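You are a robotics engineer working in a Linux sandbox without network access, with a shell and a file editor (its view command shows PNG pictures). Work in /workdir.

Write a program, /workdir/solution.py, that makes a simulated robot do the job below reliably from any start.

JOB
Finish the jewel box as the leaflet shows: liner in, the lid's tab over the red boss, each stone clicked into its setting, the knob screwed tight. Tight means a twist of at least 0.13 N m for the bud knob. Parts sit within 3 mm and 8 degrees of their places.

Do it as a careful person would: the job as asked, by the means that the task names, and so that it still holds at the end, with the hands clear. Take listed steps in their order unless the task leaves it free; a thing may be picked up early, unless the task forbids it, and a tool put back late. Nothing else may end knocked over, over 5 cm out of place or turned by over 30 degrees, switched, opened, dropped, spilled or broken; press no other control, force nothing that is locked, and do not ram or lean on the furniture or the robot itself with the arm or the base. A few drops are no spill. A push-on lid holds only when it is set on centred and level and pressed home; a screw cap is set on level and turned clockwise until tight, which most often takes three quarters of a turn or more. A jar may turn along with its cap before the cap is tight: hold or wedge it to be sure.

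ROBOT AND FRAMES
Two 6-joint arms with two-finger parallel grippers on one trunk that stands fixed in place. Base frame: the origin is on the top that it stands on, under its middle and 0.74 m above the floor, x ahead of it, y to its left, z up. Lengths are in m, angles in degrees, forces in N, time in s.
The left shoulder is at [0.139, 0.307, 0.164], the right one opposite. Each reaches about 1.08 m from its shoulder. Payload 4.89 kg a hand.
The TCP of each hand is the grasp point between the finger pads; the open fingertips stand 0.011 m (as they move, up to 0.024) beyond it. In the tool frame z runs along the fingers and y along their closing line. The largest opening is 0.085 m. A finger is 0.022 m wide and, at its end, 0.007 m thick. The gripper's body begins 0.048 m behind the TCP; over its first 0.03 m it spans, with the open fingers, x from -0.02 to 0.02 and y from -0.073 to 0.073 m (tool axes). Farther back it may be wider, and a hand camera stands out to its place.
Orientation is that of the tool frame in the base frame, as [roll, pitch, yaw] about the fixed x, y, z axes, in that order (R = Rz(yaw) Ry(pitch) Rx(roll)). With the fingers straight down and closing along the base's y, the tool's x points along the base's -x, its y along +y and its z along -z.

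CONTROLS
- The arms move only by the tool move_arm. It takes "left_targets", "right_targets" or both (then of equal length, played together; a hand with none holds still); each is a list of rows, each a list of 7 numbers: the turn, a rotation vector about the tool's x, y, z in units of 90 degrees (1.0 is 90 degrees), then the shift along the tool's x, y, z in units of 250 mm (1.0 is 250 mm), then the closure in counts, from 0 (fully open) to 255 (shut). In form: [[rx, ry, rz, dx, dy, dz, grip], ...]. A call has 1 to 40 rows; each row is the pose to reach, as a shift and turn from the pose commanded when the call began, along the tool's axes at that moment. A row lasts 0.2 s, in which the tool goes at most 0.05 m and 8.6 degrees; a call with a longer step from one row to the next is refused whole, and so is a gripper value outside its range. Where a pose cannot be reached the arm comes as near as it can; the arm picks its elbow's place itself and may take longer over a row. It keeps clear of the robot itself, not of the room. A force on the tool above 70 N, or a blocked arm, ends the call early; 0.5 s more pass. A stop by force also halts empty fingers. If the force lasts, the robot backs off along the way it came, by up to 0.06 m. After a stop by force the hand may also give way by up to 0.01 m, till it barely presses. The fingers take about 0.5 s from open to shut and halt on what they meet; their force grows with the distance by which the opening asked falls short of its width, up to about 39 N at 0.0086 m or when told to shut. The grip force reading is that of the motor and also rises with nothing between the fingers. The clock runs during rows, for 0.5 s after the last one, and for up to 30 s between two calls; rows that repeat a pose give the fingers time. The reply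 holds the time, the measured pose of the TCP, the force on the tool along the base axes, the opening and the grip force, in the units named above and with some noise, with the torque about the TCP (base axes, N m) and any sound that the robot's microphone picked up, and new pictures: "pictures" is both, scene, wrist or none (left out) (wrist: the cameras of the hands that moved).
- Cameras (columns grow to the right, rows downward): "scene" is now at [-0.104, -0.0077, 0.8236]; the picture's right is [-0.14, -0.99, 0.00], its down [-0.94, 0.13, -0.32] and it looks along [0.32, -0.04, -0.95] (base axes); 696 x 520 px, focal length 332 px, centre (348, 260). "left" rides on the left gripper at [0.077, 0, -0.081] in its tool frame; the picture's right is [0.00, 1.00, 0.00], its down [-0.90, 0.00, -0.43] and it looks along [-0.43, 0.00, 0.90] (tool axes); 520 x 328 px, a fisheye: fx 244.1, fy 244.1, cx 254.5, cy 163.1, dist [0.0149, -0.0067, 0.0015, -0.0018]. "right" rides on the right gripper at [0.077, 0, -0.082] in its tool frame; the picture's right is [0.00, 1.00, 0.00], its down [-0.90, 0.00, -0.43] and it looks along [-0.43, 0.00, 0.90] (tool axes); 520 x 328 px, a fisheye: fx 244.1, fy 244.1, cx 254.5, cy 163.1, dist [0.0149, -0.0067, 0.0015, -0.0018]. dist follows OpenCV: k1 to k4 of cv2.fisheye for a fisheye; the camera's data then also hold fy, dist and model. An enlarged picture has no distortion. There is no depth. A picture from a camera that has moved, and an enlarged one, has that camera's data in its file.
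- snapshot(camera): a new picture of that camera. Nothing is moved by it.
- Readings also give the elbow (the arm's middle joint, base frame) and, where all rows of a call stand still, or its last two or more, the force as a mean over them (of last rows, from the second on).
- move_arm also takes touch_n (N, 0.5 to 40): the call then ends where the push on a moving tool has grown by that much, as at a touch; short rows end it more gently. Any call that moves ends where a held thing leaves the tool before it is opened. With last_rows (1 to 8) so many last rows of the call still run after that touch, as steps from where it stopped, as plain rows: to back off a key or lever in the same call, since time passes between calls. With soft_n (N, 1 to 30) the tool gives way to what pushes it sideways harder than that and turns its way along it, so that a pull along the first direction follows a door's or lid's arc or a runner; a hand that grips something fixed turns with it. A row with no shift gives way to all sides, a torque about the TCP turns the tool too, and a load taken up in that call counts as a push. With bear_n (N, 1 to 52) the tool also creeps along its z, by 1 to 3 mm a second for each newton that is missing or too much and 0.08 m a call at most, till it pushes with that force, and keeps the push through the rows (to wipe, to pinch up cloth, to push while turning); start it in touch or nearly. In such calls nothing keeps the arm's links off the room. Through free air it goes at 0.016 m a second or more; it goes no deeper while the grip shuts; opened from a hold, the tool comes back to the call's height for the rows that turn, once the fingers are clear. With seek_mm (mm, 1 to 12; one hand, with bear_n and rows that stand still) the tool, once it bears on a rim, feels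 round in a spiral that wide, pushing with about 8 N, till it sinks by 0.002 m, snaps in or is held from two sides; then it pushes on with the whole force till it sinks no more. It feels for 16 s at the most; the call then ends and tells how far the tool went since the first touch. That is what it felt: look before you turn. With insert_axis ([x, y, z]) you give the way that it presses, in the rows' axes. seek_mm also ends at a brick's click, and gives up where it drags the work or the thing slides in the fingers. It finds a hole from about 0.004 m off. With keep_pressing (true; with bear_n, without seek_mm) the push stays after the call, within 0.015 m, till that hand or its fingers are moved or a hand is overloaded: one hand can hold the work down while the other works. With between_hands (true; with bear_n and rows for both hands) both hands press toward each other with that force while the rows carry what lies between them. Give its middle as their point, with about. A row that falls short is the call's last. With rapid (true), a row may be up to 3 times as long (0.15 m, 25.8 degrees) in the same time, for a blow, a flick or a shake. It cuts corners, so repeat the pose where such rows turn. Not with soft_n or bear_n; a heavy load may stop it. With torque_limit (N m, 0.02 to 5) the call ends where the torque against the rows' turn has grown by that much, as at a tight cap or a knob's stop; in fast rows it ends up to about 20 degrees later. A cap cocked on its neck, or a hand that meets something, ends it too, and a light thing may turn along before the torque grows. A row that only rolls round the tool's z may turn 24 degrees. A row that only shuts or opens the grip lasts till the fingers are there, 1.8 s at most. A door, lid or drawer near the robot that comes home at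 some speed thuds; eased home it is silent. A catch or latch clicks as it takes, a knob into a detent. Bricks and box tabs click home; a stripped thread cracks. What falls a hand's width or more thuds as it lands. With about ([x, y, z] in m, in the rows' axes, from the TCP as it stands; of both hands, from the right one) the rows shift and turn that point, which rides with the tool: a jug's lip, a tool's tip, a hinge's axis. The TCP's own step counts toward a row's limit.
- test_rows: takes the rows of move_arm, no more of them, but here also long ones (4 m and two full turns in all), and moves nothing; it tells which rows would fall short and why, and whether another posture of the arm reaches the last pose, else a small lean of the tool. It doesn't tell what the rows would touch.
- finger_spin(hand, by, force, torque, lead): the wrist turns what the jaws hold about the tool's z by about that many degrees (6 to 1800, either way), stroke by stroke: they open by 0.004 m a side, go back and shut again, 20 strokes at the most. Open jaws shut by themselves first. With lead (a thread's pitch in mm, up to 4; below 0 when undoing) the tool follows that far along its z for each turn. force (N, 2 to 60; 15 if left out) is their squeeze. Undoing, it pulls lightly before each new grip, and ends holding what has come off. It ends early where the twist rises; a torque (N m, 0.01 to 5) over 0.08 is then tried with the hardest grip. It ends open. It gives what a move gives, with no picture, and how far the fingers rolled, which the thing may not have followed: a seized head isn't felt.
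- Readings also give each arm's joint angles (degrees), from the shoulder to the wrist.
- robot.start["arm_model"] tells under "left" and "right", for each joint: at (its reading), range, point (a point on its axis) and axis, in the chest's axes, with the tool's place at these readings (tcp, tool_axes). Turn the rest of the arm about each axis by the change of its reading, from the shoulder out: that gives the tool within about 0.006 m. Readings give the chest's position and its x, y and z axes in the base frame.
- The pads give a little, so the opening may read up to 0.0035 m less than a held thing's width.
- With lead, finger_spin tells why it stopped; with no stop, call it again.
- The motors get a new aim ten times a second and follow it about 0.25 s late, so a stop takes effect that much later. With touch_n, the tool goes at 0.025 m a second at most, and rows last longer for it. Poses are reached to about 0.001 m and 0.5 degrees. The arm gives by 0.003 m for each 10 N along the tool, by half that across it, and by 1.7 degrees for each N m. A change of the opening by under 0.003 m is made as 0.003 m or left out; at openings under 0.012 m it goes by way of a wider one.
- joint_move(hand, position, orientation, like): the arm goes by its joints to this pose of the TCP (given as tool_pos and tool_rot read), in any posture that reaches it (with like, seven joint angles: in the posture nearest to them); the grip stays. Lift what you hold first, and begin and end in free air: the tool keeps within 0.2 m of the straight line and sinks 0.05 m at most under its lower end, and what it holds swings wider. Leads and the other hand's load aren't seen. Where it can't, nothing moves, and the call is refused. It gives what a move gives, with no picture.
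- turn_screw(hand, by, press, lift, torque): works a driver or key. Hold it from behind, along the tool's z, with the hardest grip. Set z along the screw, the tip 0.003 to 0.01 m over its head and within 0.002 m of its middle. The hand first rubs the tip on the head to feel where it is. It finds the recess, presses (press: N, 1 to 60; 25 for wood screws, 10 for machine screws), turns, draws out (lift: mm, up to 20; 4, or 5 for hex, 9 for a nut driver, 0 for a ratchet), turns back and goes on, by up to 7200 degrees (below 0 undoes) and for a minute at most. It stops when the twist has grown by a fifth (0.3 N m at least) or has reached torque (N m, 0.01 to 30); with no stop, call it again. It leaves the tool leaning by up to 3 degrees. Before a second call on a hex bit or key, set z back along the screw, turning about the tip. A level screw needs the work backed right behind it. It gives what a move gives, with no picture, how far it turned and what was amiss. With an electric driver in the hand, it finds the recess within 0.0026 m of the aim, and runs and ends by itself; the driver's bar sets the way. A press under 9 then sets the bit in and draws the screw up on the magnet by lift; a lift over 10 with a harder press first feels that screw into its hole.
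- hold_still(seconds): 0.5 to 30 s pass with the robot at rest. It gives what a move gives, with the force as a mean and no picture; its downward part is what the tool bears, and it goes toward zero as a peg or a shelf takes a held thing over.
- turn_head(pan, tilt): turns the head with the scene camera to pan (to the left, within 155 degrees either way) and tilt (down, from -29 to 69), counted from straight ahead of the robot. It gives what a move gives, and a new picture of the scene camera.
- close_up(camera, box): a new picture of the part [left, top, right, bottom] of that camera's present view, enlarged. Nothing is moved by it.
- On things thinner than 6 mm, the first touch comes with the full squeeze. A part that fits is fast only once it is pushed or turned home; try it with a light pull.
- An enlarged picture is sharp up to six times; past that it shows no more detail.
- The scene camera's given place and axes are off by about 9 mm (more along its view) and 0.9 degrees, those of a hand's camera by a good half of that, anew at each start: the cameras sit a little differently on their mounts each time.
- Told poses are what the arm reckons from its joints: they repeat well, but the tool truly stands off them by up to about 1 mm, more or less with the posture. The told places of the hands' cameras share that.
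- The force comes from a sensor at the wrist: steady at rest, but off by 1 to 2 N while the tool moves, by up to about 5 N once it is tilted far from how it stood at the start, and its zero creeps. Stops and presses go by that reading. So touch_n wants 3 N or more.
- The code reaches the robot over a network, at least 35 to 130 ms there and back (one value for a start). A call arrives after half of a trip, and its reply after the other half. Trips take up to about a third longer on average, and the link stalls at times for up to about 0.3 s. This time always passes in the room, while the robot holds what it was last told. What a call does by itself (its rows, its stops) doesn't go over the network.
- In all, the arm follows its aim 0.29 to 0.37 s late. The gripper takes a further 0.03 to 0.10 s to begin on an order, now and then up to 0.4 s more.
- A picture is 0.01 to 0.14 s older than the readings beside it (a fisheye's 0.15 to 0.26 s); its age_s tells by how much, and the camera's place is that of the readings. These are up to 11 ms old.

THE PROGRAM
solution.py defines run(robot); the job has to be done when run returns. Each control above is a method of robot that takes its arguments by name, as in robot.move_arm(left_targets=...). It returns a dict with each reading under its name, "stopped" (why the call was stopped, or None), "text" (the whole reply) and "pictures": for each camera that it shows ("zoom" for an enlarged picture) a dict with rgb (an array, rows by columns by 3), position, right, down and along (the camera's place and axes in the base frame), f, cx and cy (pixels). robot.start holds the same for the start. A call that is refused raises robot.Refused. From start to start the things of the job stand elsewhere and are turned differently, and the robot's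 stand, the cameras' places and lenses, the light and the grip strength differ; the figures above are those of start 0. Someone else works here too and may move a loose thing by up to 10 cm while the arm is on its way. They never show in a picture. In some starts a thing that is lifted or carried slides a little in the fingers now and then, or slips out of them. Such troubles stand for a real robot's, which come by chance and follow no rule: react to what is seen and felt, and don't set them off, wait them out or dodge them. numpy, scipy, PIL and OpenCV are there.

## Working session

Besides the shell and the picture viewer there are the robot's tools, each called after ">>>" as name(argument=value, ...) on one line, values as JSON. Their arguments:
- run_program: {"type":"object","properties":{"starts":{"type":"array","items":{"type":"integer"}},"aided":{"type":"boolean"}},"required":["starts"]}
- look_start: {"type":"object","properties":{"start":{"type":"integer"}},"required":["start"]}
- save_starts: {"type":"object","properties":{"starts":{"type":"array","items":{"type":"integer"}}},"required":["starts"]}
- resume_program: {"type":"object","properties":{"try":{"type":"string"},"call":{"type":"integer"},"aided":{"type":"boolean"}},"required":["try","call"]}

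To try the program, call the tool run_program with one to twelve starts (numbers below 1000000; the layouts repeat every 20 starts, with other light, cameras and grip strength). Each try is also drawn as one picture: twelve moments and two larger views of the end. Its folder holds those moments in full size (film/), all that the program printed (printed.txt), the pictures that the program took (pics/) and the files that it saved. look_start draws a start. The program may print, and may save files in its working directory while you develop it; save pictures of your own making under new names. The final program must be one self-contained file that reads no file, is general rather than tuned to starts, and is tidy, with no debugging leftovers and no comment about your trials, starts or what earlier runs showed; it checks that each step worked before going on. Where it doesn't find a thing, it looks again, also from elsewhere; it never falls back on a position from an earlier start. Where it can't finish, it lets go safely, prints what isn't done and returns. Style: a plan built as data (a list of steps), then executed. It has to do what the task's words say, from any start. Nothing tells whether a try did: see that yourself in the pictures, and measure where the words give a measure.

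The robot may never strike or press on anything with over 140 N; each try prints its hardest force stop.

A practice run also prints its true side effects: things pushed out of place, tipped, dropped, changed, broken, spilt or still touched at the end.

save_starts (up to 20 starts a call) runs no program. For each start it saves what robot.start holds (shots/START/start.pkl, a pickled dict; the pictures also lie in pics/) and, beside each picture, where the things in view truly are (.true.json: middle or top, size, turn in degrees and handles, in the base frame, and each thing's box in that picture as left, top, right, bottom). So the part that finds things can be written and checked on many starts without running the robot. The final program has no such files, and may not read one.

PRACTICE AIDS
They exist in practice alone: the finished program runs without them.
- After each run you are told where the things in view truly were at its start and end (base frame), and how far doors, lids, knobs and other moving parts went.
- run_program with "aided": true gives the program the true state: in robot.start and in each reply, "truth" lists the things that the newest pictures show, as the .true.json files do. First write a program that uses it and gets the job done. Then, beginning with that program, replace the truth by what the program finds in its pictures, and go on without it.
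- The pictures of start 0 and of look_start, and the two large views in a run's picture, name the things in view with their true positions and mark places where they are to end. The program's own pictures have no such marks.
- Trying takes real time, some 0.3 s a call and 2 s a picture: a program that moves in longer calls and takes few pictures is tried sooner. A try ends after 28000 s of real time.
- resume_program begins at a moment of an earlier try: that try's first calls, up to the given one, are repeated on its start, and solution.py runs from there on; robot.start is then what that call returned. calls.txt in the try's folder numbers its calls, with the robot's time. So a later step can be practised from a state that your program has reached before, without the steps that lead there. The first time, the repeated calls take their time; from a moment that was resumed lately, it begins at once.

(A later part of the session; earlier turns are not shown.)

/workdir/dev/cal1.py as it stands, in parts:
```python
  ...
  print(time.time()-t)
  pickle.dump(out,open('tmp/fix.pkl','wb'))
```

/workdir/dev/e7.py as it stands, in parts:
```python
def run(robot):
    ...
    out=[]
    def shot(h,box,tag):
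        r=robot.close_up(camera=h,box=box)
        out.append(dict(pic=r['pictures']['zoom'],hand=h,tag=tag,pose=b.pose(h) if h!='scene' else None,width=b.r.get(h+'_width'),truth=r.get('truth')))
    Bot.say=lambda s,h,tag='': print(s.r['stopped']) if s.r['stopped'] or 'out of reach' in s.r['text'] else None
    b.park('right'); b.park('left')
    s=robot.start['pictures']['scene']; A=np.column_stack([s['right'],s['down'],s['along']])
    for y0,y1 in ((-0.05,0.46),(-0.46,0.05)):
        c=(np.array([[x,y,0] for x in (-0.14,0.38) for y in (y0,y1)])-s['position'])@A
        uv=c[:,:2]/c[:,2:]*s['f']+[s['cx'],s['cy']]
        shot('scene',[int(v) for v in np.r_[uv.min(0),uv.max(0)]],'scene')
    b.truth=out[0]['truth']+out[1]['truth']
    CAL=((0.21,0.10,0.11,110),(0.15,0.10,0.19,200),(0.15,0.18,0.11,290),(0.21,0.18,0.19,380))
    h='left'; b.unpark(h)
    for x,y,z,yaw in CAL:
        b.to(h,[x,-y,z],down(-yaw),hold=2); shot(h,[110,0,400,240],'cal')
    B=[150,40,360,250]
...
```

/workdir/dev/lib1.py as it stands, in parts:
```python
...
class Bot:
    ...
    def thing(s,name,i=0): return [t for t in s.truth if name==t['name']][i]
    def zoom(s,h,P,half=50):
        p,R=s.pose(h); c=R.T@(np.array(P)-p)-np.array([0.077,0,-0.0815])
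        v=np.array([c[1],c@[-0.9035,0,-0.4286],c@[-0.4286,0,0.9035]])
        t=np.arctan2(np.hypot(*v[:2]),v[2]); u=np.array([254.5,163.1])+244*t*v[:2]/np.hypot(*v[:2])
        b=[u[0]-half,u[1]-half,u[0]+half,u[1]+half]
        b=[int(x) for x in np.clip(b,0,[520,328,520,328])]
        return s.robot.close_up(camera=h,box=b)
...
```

View /workdir/tmp/m.png

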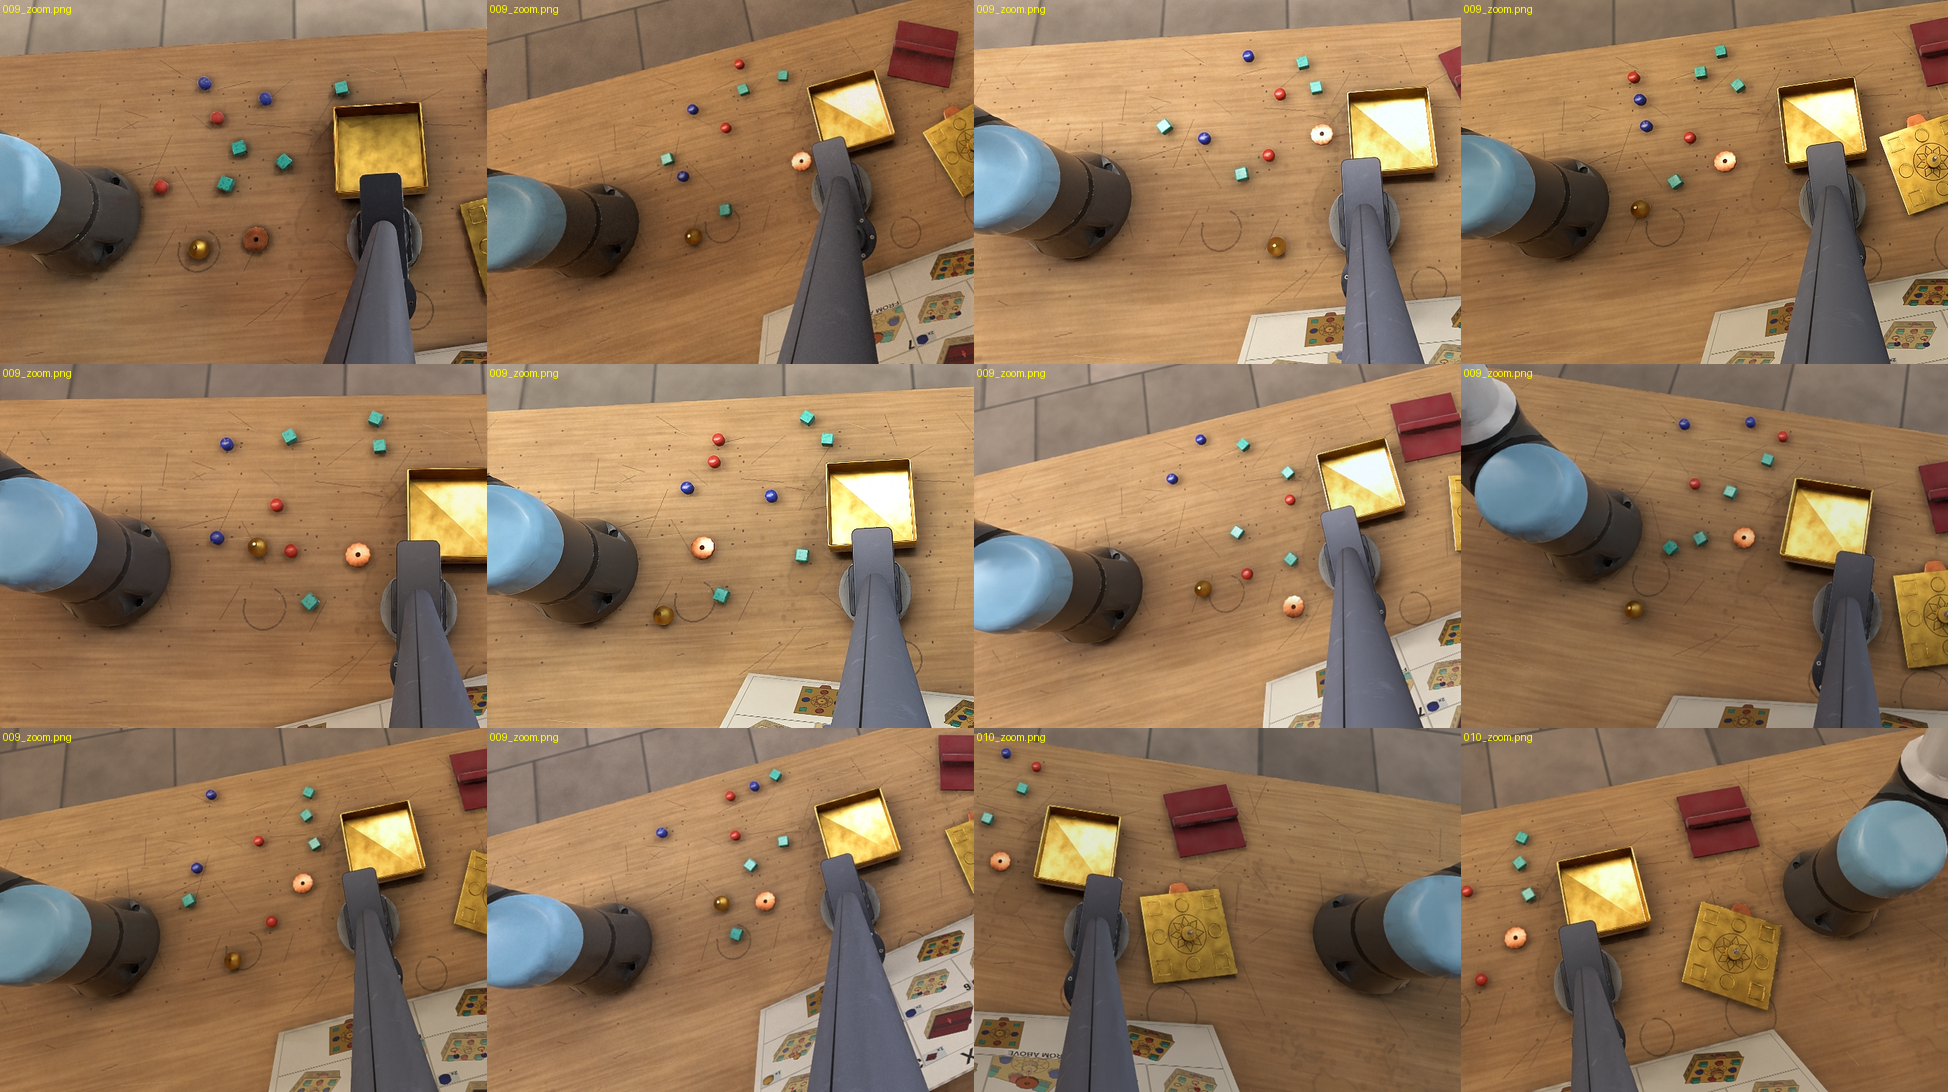

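```bash
cd /workdir; cat > dev/head.py <<'E'
"""Assembles the jewel box: liner, lid, eight stones, lotus collar and bud knob."""
import itertools
from dataclasses import dataclass, field, replace

import cv2
import numpy as np
from scipy.optimize import least_squares
from scipy.spatial.transform import Rotation

UP = np.array([0.0, 0.0, 1.0])


class Trouble(Exception):
    """A step did not go as it should."""


def turn_z(degrees):
    return Rotation.from_euler("z", degrees, degrees=True).as_matrix()


def heading(axes):
    return np.degrees(np.arctan2(axes[1, 0], axes[0, 0]))


def wrap(degrees, period=360.0):
    return (degrees + period / 2) % period - period / 2


E
cat > dev/cam.py <<'E'
# ---------------------------------------------------------------- cameras

class View:
    """An enlarged picture. `fix` (turn and shift, camera axes) corrects the camera's told place."""

    def __init__(self, camera, picture, fix=np.zeros(6)):
        self.camera, self.picture = camera, picture
        told = np.column_stack([picture[name] for name in ("right", "down", "along")])
        self.eye = np.array(picture["position"]) + told @ fix[3:]
        self.axes = told @ Rotation.from_rotvec(fix[:3]).as_matrix()
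        self.focus, self.centre = picture["f"], np.array([picture["cx"], picture["cy"]])

    @cached_property
    def rgb(self):
        return cv2.GaussianBlur(self.picture["rgb"].astype(np.float32), (0, 0), 0.8) + 8.0

    @cached_property
    def tint(self):
        """Log of red/green, green/blue and brightness, each counted from the wood's."""
        red, green, blue = np.moveaxis(np.log(self.rgb), -1, 0)
        tint = np.dstack([red - green, green - blue, green])
        brown = np.hypot(tint[..., 0] - 0.3, tint[..., 1] - 0.35) < 0.25
        return tint - np.median(tint[brown] if brown.any() else tint[0], axis=0)

    @cached_property
    def wood(self):
        plain = (np.hypot(self.tint[..., 0], self.tint[..., 1]) < 0.18).astype(np.uint8)
        return cv2.morphologyEx(plain, cv2.MORPH_CLOSE, np.ones((5, 5))).astype(np.float32)

    def pixel(self, points):
        local = (points - self.eye) @ self.axes
        return self.centre + self.focus * local[..., :2] / np.maximum(local[..., 2:], 1e-3) - 0.5

    def level(self, pixels, z=0.0):
        """Where the rays through these pixels meet the height z."""
        flat = (pixels + 0.5 - self.centre) / self.focus
        rays = flat @ self.axes[:, :2].T + self.axes[:, 2]
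        return self.eye + rays * (z - self.eye[2]) / rays[..., 2:]

    def shows(self, pixels, border=2):
        size = np.array(self.picture["rgb"].shape[1::-1])
        return np.all((pixels >= border) & (pixels < size - border), axis=-1)


def sample(image, pixels):
    pixels = np.float32(pixels)
    return cv2.remap(image, pixels[..., 0], pixels[..., 1], cv2.INTER_LINEAR)


def summit(before, top, after):
    """Offset of a parabola's top from the middle one of three values."""
    return 0.5 * (before - after) / np.minimum(before - 2 * top + after, -1e-9)


def table_marks(view, grid):
    """The specks and scratches of the table as seen from above, and where they are in view."""
    pixels = view.pixel(grid)
    seen = np.float32(sample(view.wood, pixels) > 0.99)
    shade = sample(view.tint[..., 2], pixels) * seen
    fine, broad = (cv2.GaussianBlur(shade, (0, 0), s) / (cv2.GaussianBlur(seen, (0, 0), s) + 1e-6) for s in (1.1, 4))
    seen = cv2.erode(seen, np.ones((7, 7)))
    return (fine - broad) * seen, seen


def match_marks(views, middle, reach, half, step=0.0007):
    """Rows of (view, other view, pixel, other pixel) for marks that two views share."""
    ticks = np.arange(-0.2, 0.2, step)
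    grid = np.dstack([*np.meshgrid(middle[0] + ticks, middle[1] + ticks), np.zeros((len(ticks),) * 2)])
    maps = [table_marks(view, grid) for view in views]
    edge, matches = half + reach, []
    for i, j in itertools.combinations(range(len(views)), 2):
        (one, seen), (other, seen_too) = maps[i], maps[j]
        shared = cv2.blur(seen * seen_too, (2 * half + 1,) * 2) > 0.85
        shared = np.pad(shared[edge:-edge, edge:-edge], edge).astype(np.uint8)
        marks = cv2.goodFeaturesToTrack(one, 50, 0.02, 14, mask=shared, blockSize=9)
        for u, v in [] if marks is None else marks[:, 0].astype(int):
            likeness = cv2.matchTemplate(other[v - edge:v + edge + 1, u - edge:u + edge + 1],
                                         one[v - half:v + half + 1, u - half:u + half + 1], cv2.TM_CCOEFF_NORMED)
            _, best, _, (du, dv) = cv2.minMaxLoc(likeness)
            if best > 0.6 and 0 < du < 2 * reach and 0 < dv < 2 * reach:
                shift = np.array([du + summit(*likeness[dv, du - 1:du + 2]) - reach,
                                  dv + summit(*likeness[dv - 1:dv + 2, du]) - reach, 0]) * step
                matches.append([i, j, *views[i].pixel(grid[v, u]), *views[j].pixel(grid[v, u] + shift)])
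    return np.array(matches).reshape(-1, 6)


def calibrate(views, middle):
    """The fix for each camera that makes the table look the same in all these views."""
    cameras = sorted({view.camera for view in views})
    spread = np.tile([0.012, 0.012, 0.012, 0.005, 0.005, 0.012], len(cameras))

    def fixed(values):
        fixes = dict(zip(cameras, values.reshape(-1, 6)))
        return [View(view.camera, view.picture, fixes[view.camera]) for view in views]

    def gaps(values, matches):
        spots = np.array([view.level(matches[:, 2:].reshape(-1, 2, 2)) for view in fixed(values)])
        first, second, row = matches[:, 0].astype(int), matches[:, 1].astype(int), np.arange(len(matches))
        return (spots[first, row, 0] - spots[second, row, 1])[:, :2]

    values = 0 * spread
    for reach, half in ((56, 26), (6, 14)):
        matches = match_marks(fixed(values), middle, reach, half)
        for scale in (0.004, 0.001, 0.0003) if len(matches) else ():
            values = least_squares(lambda x: np.r_[gaps(x, matches).ravel(), 0.0003 * x / spread], values,
                                   loss="cauchy", f_scale=scale, x_scale=spread).x
    agreeing = matches[np.linalg.norm(gaps(values, matches), axis=1) < 0.0006]
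    if min(np.sum(agreeing[:, :2] == i) for i, view in enumerate(views) if view.camera != "scene") < 12:
        raise Trouble("the camera could not be calibrated on the table")
    return dict(zip(cameras, values.reshape(-1, 6)))


E
sed -i 's/^from dataclasses import dataclass, field, replace/from dataclasses import dataclass, field, replace\nfrom functools import cached_property/' dev/head.py
cat > dev/data.py <<'E'
import pickle,glob,json,os,numpy as np
from PIL import Image
def load(st):
    for r in ('017','015'):
        f=f'/workdir/runs/{r}_start{st}/views.pkl'
        if os.path.exists(f): return pickle.load(open(f,'rb'))
    out=[]
    tags=['scene']*2+['cal']*4+['liner']*2+['lid']
    for f,t in zip(sorted(glob.glob(f'/workdir/runs/017_start{st}/pics/*zoom.png')),tags):
        p=json.load(open(f[:-3]+'json')); p['rgb']=np.array(Image.open(f).convert('RGB'))
        out.append(dict(pic=p,hand='scene' if t=='scene' else 'left',tag=t,pose=None))
    return out
def truth(st):
    T={}
    for f in glob.glob(f'/workdir/shots/{st%20}/pics/*.true.json'):
        for t in json.load(open(f))['things']: T[t['name'],tuple(t['centre'])]=t
    return list(T.values())
E
cat > dev/t_cal.py <<'E'
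import time,sys,pickle
exec(open('dev/head.py').read()+open('dev/cam.py').read().replace('    if min(np.sum(agreeing','    print("  n",len(matches),[int(np.sum(agreeing[:,:2]==i)) for i in range(len(views))],"med %.3f"%(1e3*np.median(np.linalg.norm(gaps(values,matches),axis=1))))\n    if min(np.sum(agreeing'))
sys.path.insert(0,'dev'); from data import *
F={}
for st in range(12):
    V=load(st)
    for h in ('left','right'):
        c=[v for v in V if v['hand']==h and v['tag']=='cal']
        if not c: continue
        mid=np.mean([v['pic']['position'] for v in c],0)
        views=[View(v['hand'],v['pic']) for v in c+[v for v in V if v['tag']=='scene']]
        t=time.time()
        try: f=calibrate(views,mid)
        except Trouble as e: print(st,h,e); continue
        print(st,h,round(time.time()-t,1),*[(k,np.degrees(x[:3]).round(2).tolist(),(x[3:]*1e3).round(1).tolist()) for k,x in f.items()])
        F[st,h]=f
pickle.dump(F,open('tmp/fix.pkl','wb'))
E
python3 dev/t_cal.py
```

```text
  n 711 [235, 231, 218, 227, 235, 220] med 0.197
0 left 1.1 ('left', [0.07, 0.39, -1.19], [-5.7, 1.9, -12.1]) ('scene', [0.28, -0.24, -0.62], [6.1, -1.7, 5.8])
  n 650 [201, 205, 218, 234, 241, 169] med 0.129
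0 right 1.0 ('right', [0.18, 0.27, -0.63], [2.9, 1.0, 4.0]) ('scene', [0.36, 0.08, 0.01], [-1.0, 1.7, 7.9])
  n 643 [209, 201, 202, 220, 222, 138] med 0.196
1 left 1.0 ('left', [-0.1, 0.67, -1.99], [-1.4, 2.5, -13.6]) ('scene', [-0.35, -0.65, -2.75], [10.4, -7.1, 12.8])
  n 670 [212, 219, 208, 220, 228, 167] med 0.172
1 right 1.1 ('right', [-0.35, -0.65, -0.34], [2.0, -3.1, -4.2]) ('scene', [-0.42, -0.09, -1.09], [0.3, -1.9, 17.1])
  n 708 [216, 201, 205, 219, 199, 226] med 0.235
2 left 1.1 ('left', [0.28, -0.74, -0.52], [-2.3, 1.6, -2.3]) ('scene', [0.66, 0.14, -0.15], [8.2, 2.6, 14.4])
  n 522 [106, 153, 191, 172, 168, 174] med 0.269
3 left 1.0 ('left', [-0.19, 0.26, -0.18], [1.4, 4.6, 3.5]) ('scene', [-0.01, 0.21, 0.3], [6.4, -3.4, 4.6])
  n 598 [80, 170, 148, 182, 140, 192] med 0.283
4 left 0.9 ('left', [0.41, 0.2, -0.32], [-2.4, -7.0, 10.3]) ('scene', [-0.88, 0.67, -0.2], [-10.1, -6.0, -5.6])
  n 582 [142, 183, 206, 205, 179, 197] med 0.157
5 left 1.0 ('left', [-0.33, 0.32, -0.25], [0.9, -0.6, -4.8]) ('scene', [-0.61, 0.25, -0.0], [0.1, 6.7, 2.9])
  n 709 [230, 226, 207, 226, 225, 208] med 0.197
5 right 1.1 ('right', [0.06, 0.1, 0.31], [-0.4, -3.5, 15.9]) ('scene', [-0.63, 0.07, 0.02], [1.7, 7.1, 3.4])
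  n 517 [159, 173, 152, 183, 87, 190] med 0.115
6 left 0.8 ('left', [0.29, 0.46, 0.17], [-2.3, -2.3, -9.2]) ('scene', [-0.13, -0.65, 0.35], [-7.3, 0.3, -9.2])
  n 691 [207, 217, 222, 219, 209, 228] med 0.216
7 left 1.0 ('left', [-0.14, -0.03, 0.22], [-1.8, 2.3, 10.3]) ('scene', [0.05, -0.01, -1.01], [-0.8, 4.0, -0.3])
  n 454 [97, 112, 174, 157, 144, 168] med 0.162
8 left 0.9 ('left', [-0.01, -0.21, -0.35], [2.4, 2.2, 1.9]) ('scene', [0.52, -1.37, 1.3], [-5.4, 4.5, 8.6])
  n 645 [213, 223, 202, 224, 159, 227] med 0.200
9 left 0.9 ('left', [0.09, -0.64, -0.3], [-3.2, -4.9, 5.3]) ('scene', [-0.38, -0.59, -0.1], [-1.0, -5.3, -3.2])
  n 703 [233, 212, 222, 218, 232, 221] med 0.172
9 right 1.1 ('right', [0.32, -0.55, 0.38], [-4.8, -3.3, 3.6]) ('scene', [-0.3, -0.62, -0.28], [-2.3, -4.4, -4.1])
  n 713 [224, 219, 208, 234, 221, 232] med 0.194
10 left 1.1 ('left', [-0.19, -0.4, 0.21], [-0.4, -2.1, -7.4]) ('scene', [-0.08, -0.02, -0.24], [-12.5, -1.2, 6.6])
  n 703 [191, 182, 207, 211, 224, 207] med 0.257
10 right 1.1 ('right', [0.24, -0.56, 0.13], [-3.0, -2.3, 10.2]) ('scene', [-0.1, -0.01, -0.31], [-12.8, -2.3, 6.3])
  n 627 [173, 212, 200, 209, 203, 211] med 0.166
11 left 0.9 ('left', [-0.51, -0.09, 0.57], [-0.7, 2.2, 3.2]) ('scene', [-0.47, -0.07, 0.07], [-6.2, 4.4, -4.3])
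```

```bash
cd /workdir; cat > dev/shapes.py <<'E'
# ---------------------------------------------------------------- the things

def solid(profile, corner=None):
    """Points on a convex body given by (half width, height) rings: round, or square with that corner radius."""
    angles = np.radians(np.arange(0, 360, 7.5) + 3.75)
    ring = np.column_stack([np.cos(angles), np.sin(angles)])
    if corner is None:
        return np.vstack([np.c_[ring * half, np.full(len(ring), z)] for half, z in profile])
    return np.vstack([np.c_[np.sign(ring) * (half - corner) + ring * corner, np.full(len(ring), z)]
                      for half, z in profile])


@dataclass(frozen=True, eq=False)
class Kind:
    name: str
    colour: str
    body: np.ndarray            # the outline's points, from the middle of the underside
    square: bool
    height: float
    grip: float = 0.0           # width between the pads
    tips: float = 0.0           # height of the fingertips above the underside when gripped
    repeats: float = 0.0        # the turn after which it looks the same (0: any)

    @property
    def half(self):
        return self.body[:, 0].max()


DOME = solid([(0.009, 0), (0.009, 0.009), (0.008, 0.0118), (0.0062, 0.0135), (0.0035, 0.0146), (0.001, 0.015)])
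BOX = Kind("box", "gold", solid([(0.064, 0), (0.064, 0.0395)], 0.002), True, 0.04, repeats=360)
LINER = Kind("liner", "red", solid([(0.0595, 0), (0.0595, 0.004)], 0.001), True, 0.026, 0.016, 0.008, 180)
LID = Kind("lid", "gold", solid([(0.066, 0.006), (0.066, 0.01)], 0.0005), True, 0.04, 0.024, 0.014, 360)
TURQUOISE = Kind("turquoise stone", "turquoise", solid([(0.008, 0), (0.009, 0.001), (0.009, 0.0135), (0.008, 0.0145)], 0.0012),
                 True, 0.0145, 0.018, 0.005, 90)
CORAL = Kind("coral stone", "red", DOME, False, 0.015, 0.018, 0.0045)
LAPIS = Kind("lapis stone", "blue", DOME, False, 0.015, 0.018, 0.0045)
COLLAR = Kind("lotus collar", "copper", solid([(0.015, 0), (0.0163, 0.004), (0.008, 0.008)]), False, 0.008, 0.034, 0.0013)
KNOB = Kind("bud knob", "gold", solid([(0.011, 0), (0.013, 0.008), (0.012, 0.014), (0.0025, 0.028)]), False, 0.028, 0.026, 0.002)


@dataclass(eq=False)
class Thing:
    kind: Kind
    at: np.ndarray                                          # the middle of its underside
    axes: np.ndarray = field(default_factory=lambda: np.eye(3))

    def point(self, local):
        return self.at + np.asarray(local) @ self.axes.T


E
cat > dev/vis.py <<'E'
# ---------------------------------------------------------------- finding things

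# How red/green and green/blue change from the surroundings to each colour.
TOWARD = {"turquoise": (-1.0, 0.0), "blue": (0.0, -1.0), "red": (0.9, -0.4), "gold": (0.0, 1.0), "copper": (0.8, 0.5)}
ON_TABLE = np.array([0.01, 0.01, 1e-5, 1e-5, 1e-5, 0.3])


def outline(view, thing, count=120):
    """Points of the thing (in its own frame) along its outline in the picture, with the outward normals."""
    body = thing.kind.body
    pixels = view.pixel(thing.point(body))
    start = cv2.convexHull(np.float32(pixels), returnPoints=False)[:, 0]
    end = np.roll(start, -1)
    sides = pixels[end] - pixels[start]
    lengths = np.linalg.norm(sides, axis=1)
    along = np.interp(np.linspace(0, lengths.sum(), count, endpoint=False), np.r_[0, lengths.cumsum()], range(len(start) + 1))
    side, share = along.astype(int), (along % 1)[:, None]
    normals = sides[side][:, ::-1] * [1, -1] / lengths[side, None]
    return body[start[side]] * (1 - share) + body[end[side]] * share, normals


def find_edges(view, colour, pixels, normals, reach):
    """How far along each normal the colour ends, and how clearly. Shadows keep the hue, so they leave no edge."""
    steps = np.arange(-reach - 2, reach + 2.1, 0.5)
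    rgb = sample(view.rgb, pixels[:, None] + steps[:, None] * normals[:, None])
    inner, outer = rgb[:, :-4], rgb[:, 4:]
    change = inner[..., :2] * outer[..., 1:] - inner[..., 1:] * outer[..., :2]
    level = (inner[..., :2] + outer[..., :2]) * (inner[..., 1:] + outer[..., 1:]) / 4
    if reach <= 3:
        level = level.mean(axis=1, keepdims=True)
    strength = change / level @ TOWARD[colour]
    row, best = np.arange(len(pixels)), strength[:, 1:-1].argmax(axis=1) + 1
    top = strength[row, best]
    offset = steps[best + 2] + 0.5 * np.clip(summit(strength[row, best - 1], top, strength[row, best + 1]), -1, 1)
    return offset, top * view.shows(pixels, 4)


def fit(view, thing, spread=ON_TABLE, reach=0.005):
    """Lays the thing's outline on the picture's edges. `spread` is how freely it may shift and turn.

    Gives the fitted thing and the share of its outline that lies on an edge."""
    def moved(change):
        return Thing(thing.kind, thing.at + change[:3], Rotation.from_rotvec(change[3:]).as_matrix() @ thing.axes)

    widest = reach * view.focus / ((thing.at - view.eye) @ view.axes[:, 2])
    change = np.zeros(6)
    for span in np.ceil(np.maximum([widest, widest / 2, widest / 4, 3, 3], 3)):
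        points, normals = outline(view, moved(change))
        pixels = view.pixel(moved(change).point(points))
        offset, strength = find_edges(view, thing.kind.colour, pixels, normals, span)
        weight = np.clip(strength / 0.15, 0, 1) ** 2

        def misses(x):
            return ((view.pixel(moved(x).point(points)) - pixels) * normals).sum(axis=1) - offset

        for _ in range(4):
            miss = misses(change)
            slope = np.column_stack([misses(change + 1e-5 * unit) - miss for unit in np.eye(6)]) / 1e-5
            trust = weight / (1 + (miss / (0.2 * span)) ** 2) / 10
            change = change - np.linalg.solve(slope.T * trust @ slope + np.diag(spread ** -2.0),
                                              slope.T @ (trust * miss) + change / spread ** 2)
    return moved(change), np.mean((strength > 0.05) & (np.abs(misses(change)) < 1.2))


E
cat > dev/t_fit.py <<'E'
import time,sys,pickle
exec(''.join(open(f'dev/{n}.py').read() for n in ('head','cam','shapes','vis')))
sys.path.insert(0,'dev'); from data import *
F=pickle.load(open('tmp/fix.pkl','rb'))
K={'square turquoise stone':TURQUOISE,'round coral stone':CORAL,'round lapis stone':LAPIS,'lotus collar':COLLAR,'bud knob':KNOB,'velvet liner':LINER,'jewel box lid':LID,'jewel box':BOX}
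TAG={'liner':'velvet liner','lid':'jewel box lid','box':'jewel box'}
def true_thing(t):
    k=K[t['name']]; yaw=t['yaw']-(90 if k in(LID,BOX) else 0); at=np.array(t['centre'])*[1,1,0]
    if k is LID: at=at-turn_z(yaw)@[0.008,0,0]
    return Thing(k,at,turn_z(yaw))
def draw(view,thing,size=260,pad=1.25):
    pts,n=outline(view,thing,60); uv=view.pixel(thing.point(pts))
    c=(uv.min(0)+uv.max(0))/2; r=(uv.max(0)-uv.min(0)).max()/2*pad; s=size/(2*r)
    M=np.array([[s,0,size/2-s*c[0]],[0,s,size/2-s*c[1]]])
    im=cv2.warpAffine(view.picture['rgb'],M,(size,size),flags=cv2.INTER_CUBIC)
    for p in uv@M[:,:2].T+M[:,2]: cv2.circle(im,(int(p[0]*16),int(p[1]*16)),12,(255,255,255),-1,cv2.LINE_AA,4)
    return im
def sheet(ims,cols,f='tmp/m.png'):
    ims=ims+[0*ims[0]]*(-len(ims)%cols)
    Image.fromarray(np.vstack([np.hstack(ims[i:i+cols]) for i in range(0,len(ims),cols)])).save(f)
def cases(starts=range(12)):
    for st in starts:
        T=[t for t in truth(st) if t['name'] in K]
        for v in load(st):
            name=TAG.get(v['tag'],v['tag'])
            if name not in K: continue
            view=View(v['hand'],v['pic'],F[st,v['hand']][v['hand']])
            c=view.eye+view.axes@[0,0,0.18]
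            if v['pose'] is not None: c=v['pose'][0]
            yield st,view,min((true_thing(t) for t in T if t['name']==name),key=lambda t:np.linalg.norm(t.at[:2]-c[:2]))
if __name__=='__main__':
  ims=[]
  for st,view,t in cases():
    if t.kind.name.split()[0] not in sys.argv[1:]: continue
    f,s=fit(view,t); g,s2=fit(view,f,np.array([0.01,0.01,0.01,1e-5,1e-5,0.3]),0.001)
    print(st,t.kind.name[:6],int(view.focus),((f.at-t.at)[:2]*1e3).round(2),round(wrap(heading(f.axes)-heading(t.axes)),2) if t.kind.square else '',round(s,2),'| z %.2f'%(g.at[2]*1e3),round(s2,2))
    ims.append(draw(view,f,300))
  sheet(ims,6)
E
python3 dev/t_fit.py turquoise coral lapis
```

```text
0 turquo 1462 [-0.81  0.19] 0.42 0.43 | z -4.54 0.72
0 turquo 1466 [-0.25  0.49] 5.0 0.25 | z -4.60 0.88
0 turquo 1440 [-0.22 -0.27] 0.46 0.38 | z -4.12 0.87
0 coral  1464 [-1.29 -0.8 ]  0.72 | z 0.48 0.75
0 coral  1464 [-0.58 -0.47]  0.72 | z -0.38 0.72
0 coral  1409 [-0.86 -0.7 ]  0.77 | z 1.35 0.9
1 turquo 1466 [-0.51 -0.03] 5.13 0.21 | z -5.55 0.89
1 turquo 1464 [-1.03 -0.58] -4.13 0.16 | z -5.53 0.9
1 turquo 1417 [ 0.13 -0.85] -0.34 0.39 | z -5.54 0.89
1 coral  1464 [-1.03 -0.14]  0.76 | z -0.64 0.81
1 coral  1464 [-0.45 -0.08]  0.76 | z -1.03 0.8
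1 coral  1395 [-0.53 -0.41]  0.99 | z 0.43 0.98
5 turquo 517 [ 0.33 -0.35] -0.04 0.46 | z -4.51 1.0
5 turquo 517 [ 0.18 -0.45] 3.54 0.44 | z -4.39 0.83
5 coral  517 [0.41 0.51]  0.99 | z -0.92 0.97
5 coral  517 [0.93 0.47]  0.92 | z -0.21 0.95
5 lapis  517 [-0.05  0.89]  0.96 | z -0.19 0.95
5 lapis  517 [0.83 0.81]  0.95 | z -0.20 0.94
9 turquo 517 [-0.48 -0.33] 4.2 0.47 | z -4.76 0.87
9 turquo 517 [-1.05 -0.51] 3.48 0.53 | z -3.94 0.98
9 coral  517 [-0.58  0.11]  1.0 | z 0.01 1.0
9 coral  517 [0.13 0.23]  0.98 | z 0.20 1.0
9 lapis  517 [-1.13  0.73]  0.98 | z -0.07 0.99
9 lapis  517 [-0.57  0.6 ]  1.0 | z 0.10 1.0
10 turquo 517 [-0.39  0.59] -2.52 0.58 | z -3.62 0.95
10 turquo 517 [-0.68  0.78] -0.17 0.66 | z -3.43 1.0
10 coral  517 [-0.98  0.2 ]  0.99 | z -0.20 0.99
10 coral  517 [0.04 0.28]  1.0 | z 0.44 1.0
10 lapis  517 [-0.56  0.03]  0.93 | z 0.33 0.95
10 lapis  517 [ 0.3  -0.16]  0.95 | z 0.57 1.0
```

View /workdir/tmp/m.png

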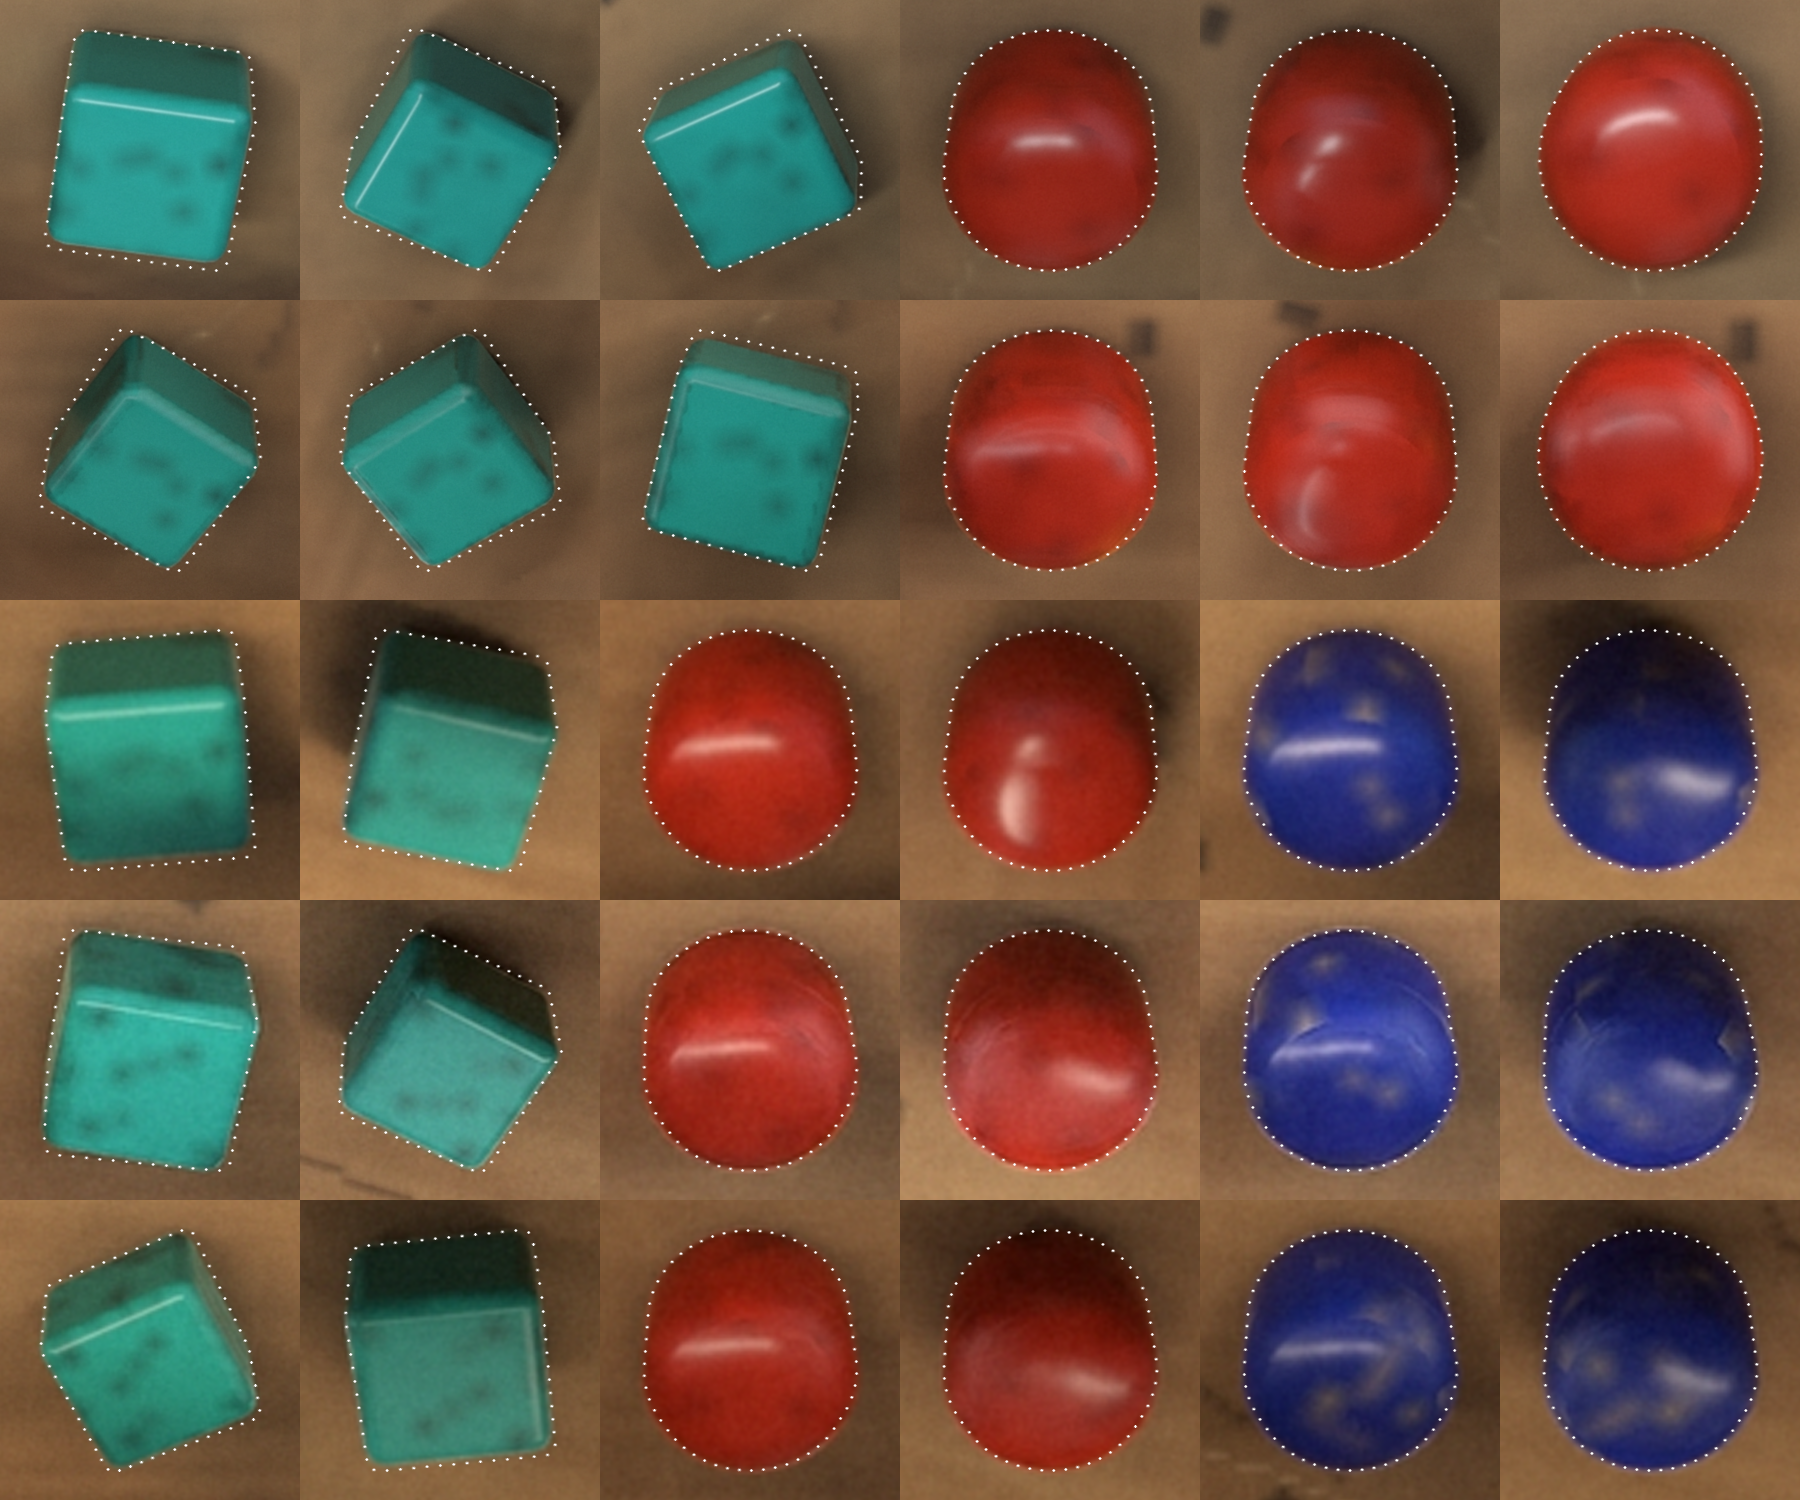

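```bash
cd /workdir; cat > dev/t_shape.py <<'E'
exec(open('dev/t_fit.py').read().split("if __name__")[0])
MAKE={
 'turquoise':(lambda p:solid([(p[0]-p[1],p[2]),(p[0],p[2]+p[1]),(p[0],p[3]-p[4]),(p[0]-p[4],p[3])],p[5]),[8.8,0.8,0,14.5,0.8,1.5]),
 'coral':(lambda p:solid([(p[0],p[1]),(p[2],p[3]),(0.008,p[4]),(0.0062,p[5]),(0.0035,0.0146)]),[9,0,9,9,11.8,13.5]),
 'lotus':(lambda p:solid([(p[0],0),(p[1],p[2]),(p[3],p[4])]),[15,16.3,4,8,8]),
 'bud':(lambda p:solid([(p[0],0),(p[1],p[2]),(p[3],p[4]),(p[5],p[6]),(0.0025,0.028)]),[11,13,8,12,14,8,20]),
 'liner':(lambda p:solid([(p[0],p[1]),(p[0],p[2])],0.001),[59.5,0,4]),
 'lid':(lambda p:solid([(p[0],p[1]),(p[0],p[2])],0.0005),[66,6,10]),
 'box':(lambda p:solid([(p[0],0),(p[0],p[1])],p[2]),[64,39.5,2]),
}
def run(name):
    make,p0=MAKE[name]; p=np.array(p0)*1e-3; p0=p.copy()
    C=[(st,v,t) for st,v,t in cases() if t.kind.name.split()[0] in ((name,'lapis') if name=='coral' else (name,))]
    C=[c for c in C if not(c[0]<2 and name in('liner','lid','box'))]
    keys=sorted({(st,t.kind.name) for st,v,t in C}); poses=np.zeros((len(keys),3))
    for st,v,t in C:
        f,_=fit(v,t); poses[keys.index((st,t.kind.name))]=[*f.at[:2],np.radians(heading(f.axes))]
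    for it in range(6):
        obs=[]
        for st,v,t in C:
            i=keys.index((st,t.kind.name)); k=replace(t.kind,body=make(p)); th=Thing(k,np.r_[poses[i,:2],0],turn_z(np.degrees(poses[i,2])))
            pts,n=outline(v,th); uv=v.pixel(th.point(pts)); off,s=find_edges(v,k.colour,uv,n,(10 if v.focus>1000 else 4) if it<3 else 3)
            obs.append((i,v,uv+off[:,None]*n,n,np.clip(s/0.15,0,1)*min(1,700/v.focus)))
        def res(x):
            body=make(x[:len(p)]); P=x[len(p):].reshape(-1,3); r=[(x[:len(p)]-p0)/0.002,(P[:,2]-poses[:,2])]
            for i,v,e,n,w in obs:
                uv=v.pixel(np.r_[P[i,:2],0]+body@turn_z(np.degrees(P[i,2])).T)
                r.append(w*((uv@n.T).max(0)-(e*n).sum(1)))
            return np.concatenate(r)
        r=least_squares(res,np.r_[p,poses.ravel()],loss='cauchy',f_scale=0.6,x_scale=1e-3,max_nfev=15); p=r.x[:len(p)]; poses=r.x[len(p):].reshape(-1,3)
    print(name,len(C),(p*1e3).round(2),'med',np.median(np.abs(r.fun)).round(2))
    for st,v,t in C:
        k=replace(t.kind,body=make(p)); i=keys.index((st,t.kind.name)); f,s=fit(v,replace(t,kind=k))
        print('  ',st,((f.at[:2]-poses[i,:2])*1e3).round(2),((f.at-t.at)[:2]*1e3).round(1),round(wrap(heading(f.axes)-heading(t.axes)),1) if k.square else '',round(s,2),end=';')
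        ims.append(draw(v,f,300))
    print()
ims=[]
for n in sys.argv[1:]: run(n)
sheet(ims,6)
E
python3 dev/t_shape.py turquoise coral; python3 dev/t_shape.py lotus bud
```

```text
turquoise 12 [ 8.85  0.9   0.1  13.76  1.19  1.96] med 0.37
   0 [-0.05  0.02] [-0.6  0.3] 0.5 1.0;   0 [0.14 0.51] [-0.4  0.8] 0.5 1.0;   0 [-0.04 -0.06] [-0.6  0.2] 0.4 0.9;   1 [-0.07  0.05] [-0.9 -0.2] -0.3 0.98;   1 [-0.09 -0.17] [-0.9 -0.4] -0.1 0.96;   1 [ 0.64 -0.12] [-0.2 -0.3] -0.4 0.94;   5 [-0.02  0.07] [ 0.5 -0.1] -0.1 1.0;   5 [ 0.03 -0.09] [ 0.5 -0.3] -0.3 0.83;   9 [ 0.01 -0.01] [-0.8 -0.5] 0.6 0.83;   9 [0.03 0.04] [-0.8 -0.4] 0.3 0.99;   10 [0.03 0.02] [-0.6  0.7] 0.1 0.98;   10 [-0.03 -0.04] [-0.6  0.7] -0.3 1.0;
coral 18 [ 8.84  0.5   8.93 10.58 12.26 13.5 ] med 0.31
   0 [-0.45  0.06] [-0.9 -0.8]  0.7;   0 [0.08 0.04] [-0.4 -0.8]  0.9;   0 [ 0.01 -0.05] [-0.5 -0.9]  0.97;   1 [-0.33  0.21] [-0.6 -0.2]  0.97;   1 [ 0.01 -0.09] [-0.3 -0.5]  0.99;   1 [ 0.05 -0.02] [-0.3 -0.4]  0.99;   5 [-0.1   0.12] [0.8 0.5]  1.0;   5 [ 0.08 -0.32] [1.  0.1]  0.95;   5 [-0.04  0.09] [0.4 0.9]  0.97;   5 [ 0.03 -0.08] [0.4 0.7]  1.0;   9 [0.04 0.04] [-0.2  0.1]  1.0;   9 [-0.04 -0.05] [-0.2  0. ]  1.0;   9 [0.1  0.15] [-0.7  0.7]  0.98;   9 [-0.13 -0.17] [-0.9  0.4]  1.0;   10 [-0.11  0.04] [-0.6  0.2]  1.0;   10 [ 0.12 -0.03] [-0.3  0.1]  1.0;   10 [-0.06  0.18] [-0.2  0. ]  1.0;   10 [ 0.03 -0.14] [-0.1 -0.3]  1.0;
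lotus 4 [16.64 17.18  6.48  8.    8.  ] med 0.82
   5 [-0.21  0.09] [-0.5  1.2]  0.69;   5 [ 0.29 -0.15] [0.  0.9]  0.73;   9 [ 0.06 -0.03] [-0.2 -0.3]  0.73;   9 [-0.03 -0.01] [-0.3 -0.3]  0.79;
bud 6 [11.   12.82  2.52 12.91 12.44 10.16 17.76] med 0.53
   0 [-0.26  0.21] [-1.2 -0.5]  0.71;   0 [0.07 0.05] [-0.9 -0.6]  0.81;   0 [ 0.13 -0.23] [-0.8 -0.9]  0.61;   1 [0.1  0.53] [-0.3  0.2]  0.84;   1 [ 0.01 -0.24] [-0.4 -0.5]  0.87;   1 [ 0.01 -0.  ] [-0.4 -0.3]  0.92;
```

View /workdir/tmp/m.png

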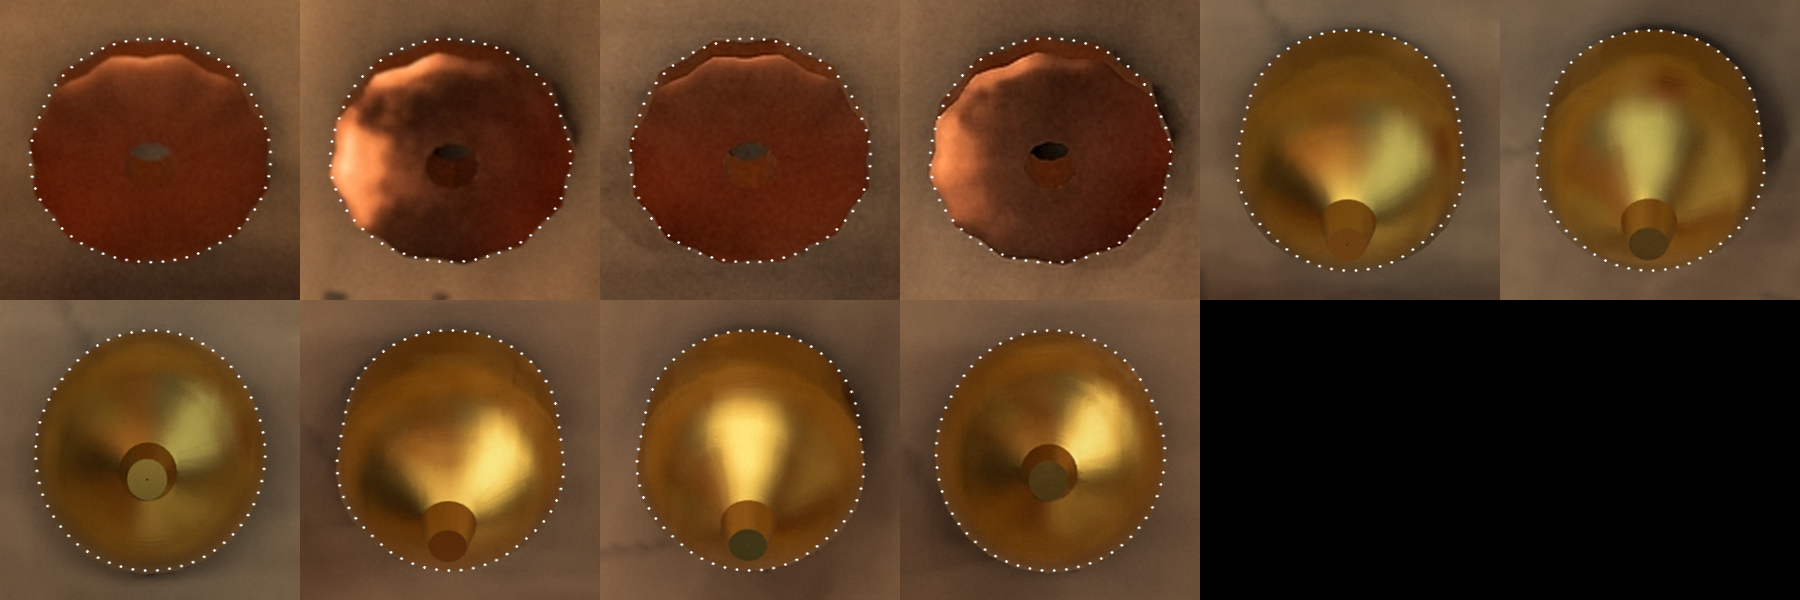

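```bash
cd /workdir; python3 - <<'E'
import re
s=open('dev/shapes.py').read()
s=s.replace("solid([(0.009, 0), (0.009, 0.009), (0.008, 0.0118), (0.0062, 0.0135), (0.0035, 0.0146), (0.001, 0.015)])","solid([(0.0089, 0.0005), (0.0089, 0.0106), (0.008, 0.0123), (0.0062, 0.0135), (0.001, 0.015)])")
s=s.replace("solid([(0.008, 0), (0.009, 0.001), (0.009, 0.0135), (0.008, 0.0145)], 0.0012)","solid([(0.008, 0), (0.00885, 0.001), (0.00885, 0.0126), (0.0077, 0.0138)], 0.002)")
s=s.replace("solid([(0.015, 0), (0.0163, 0.004), (0.008, 0.008)])","solid([(0.0167, 0), (0.0171, 0.0065), (0.008, 0.008)])")
s=s.replace("solid([(0.011, 0), (0.013, 0.008), (0.012, 0.014), (0.0025, 0.028)])","solid([(0.011, 0), (0.0129, 0.0025), (0.0129, 0.0125), (0.0102, 0.0178), (0.0025, 0.028)])")
open('dev/shapes.py','w').write(s)
E
python3 dev/t_shape.py liner lid box
```

```text
liner 20 [58.89  3.21  5.22] med 0.39
   2 [0.11 0.31] [ 0.3 -1.1] -0.1 0.97;   2 [-0.1  -0.17] [ 0.1 -1.5] -0.0 0.97;   3 [0.05 0.16] [ 0.6 -1.5] -0.6 0.97;   3 [-0.21 -0.1 ] [ 0.4 -1.7] -0.7 0.97;   4 [-0.17  0.2 ] [-0.2  1.8] -0.0 0.63;   4 [-0.17 -0.46] [-0.2  1.2] -0.1 0.77;   5 [ 0.12 -0.09] [ 0.8 -0.9] 0.5 0.98;   5 [-0.14  0.1 ] [ 0.6 -0.7] 0.4 0.96;   6 [-0.05 -0.  ] [0.1 1. ] -0.1 0.97;   6 [ 0.04 -0.02] [0.2 1. ] -0.1 0.97;   7 [-0.17  0.07] [ 0.1 -1.4] -0.4 0.97;   7 [ 0.07 -0.1 ] [ 0.3 -1.6] -0.4 0.97;   8 [0.04 0.05] [-0.2  0.3] 0.1 0.97;   8 [-0.03 -0.05] [-0.3  0.2] 0.1 0.97;   9 [-0.23  0.24] [-0.7 -1.5] 0.4 0.97;   9 [ 0.17 -0.14] [-0.3 -1.9] 0.3 0.97;   10 [0.08 0.01] [-1.3  0.3] -0.5 0.95;   10 [-0.09  0.01] [-1.5  0.3] -0.5 0.97;   11 [-0.   -0.04] [ 1.3 -0.7] -0.1 0.97;   11 [-0.11  0.06] [ 1.2 -0.6] -0.2 0.97;<string>:222: RuntimeWarning: invalid value encountered in divide
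<string>:208: RuntimeWarning: invalid value encountered in cast
Traceback (most recent call last):
  File "/workdir/dev/t_shape.py", line 38, in <module>
    for n in sys.argv[1:]: run(n)
                           ~~~^^^
  File "/workdir/dev/t_shape.py", line 17, in run
    f,_=fit(v,t); poses[keys.index((st,t.kind.name))]=[*f.at[:2],np.radians(heading(f.axes))]
        ~~~^^^^^
  File "<string>", line 239, in fit
  File "<string>", line 209, in outline
IndexError: index -9223372036854775808 is out of bounds for axis 0 with size 1
```

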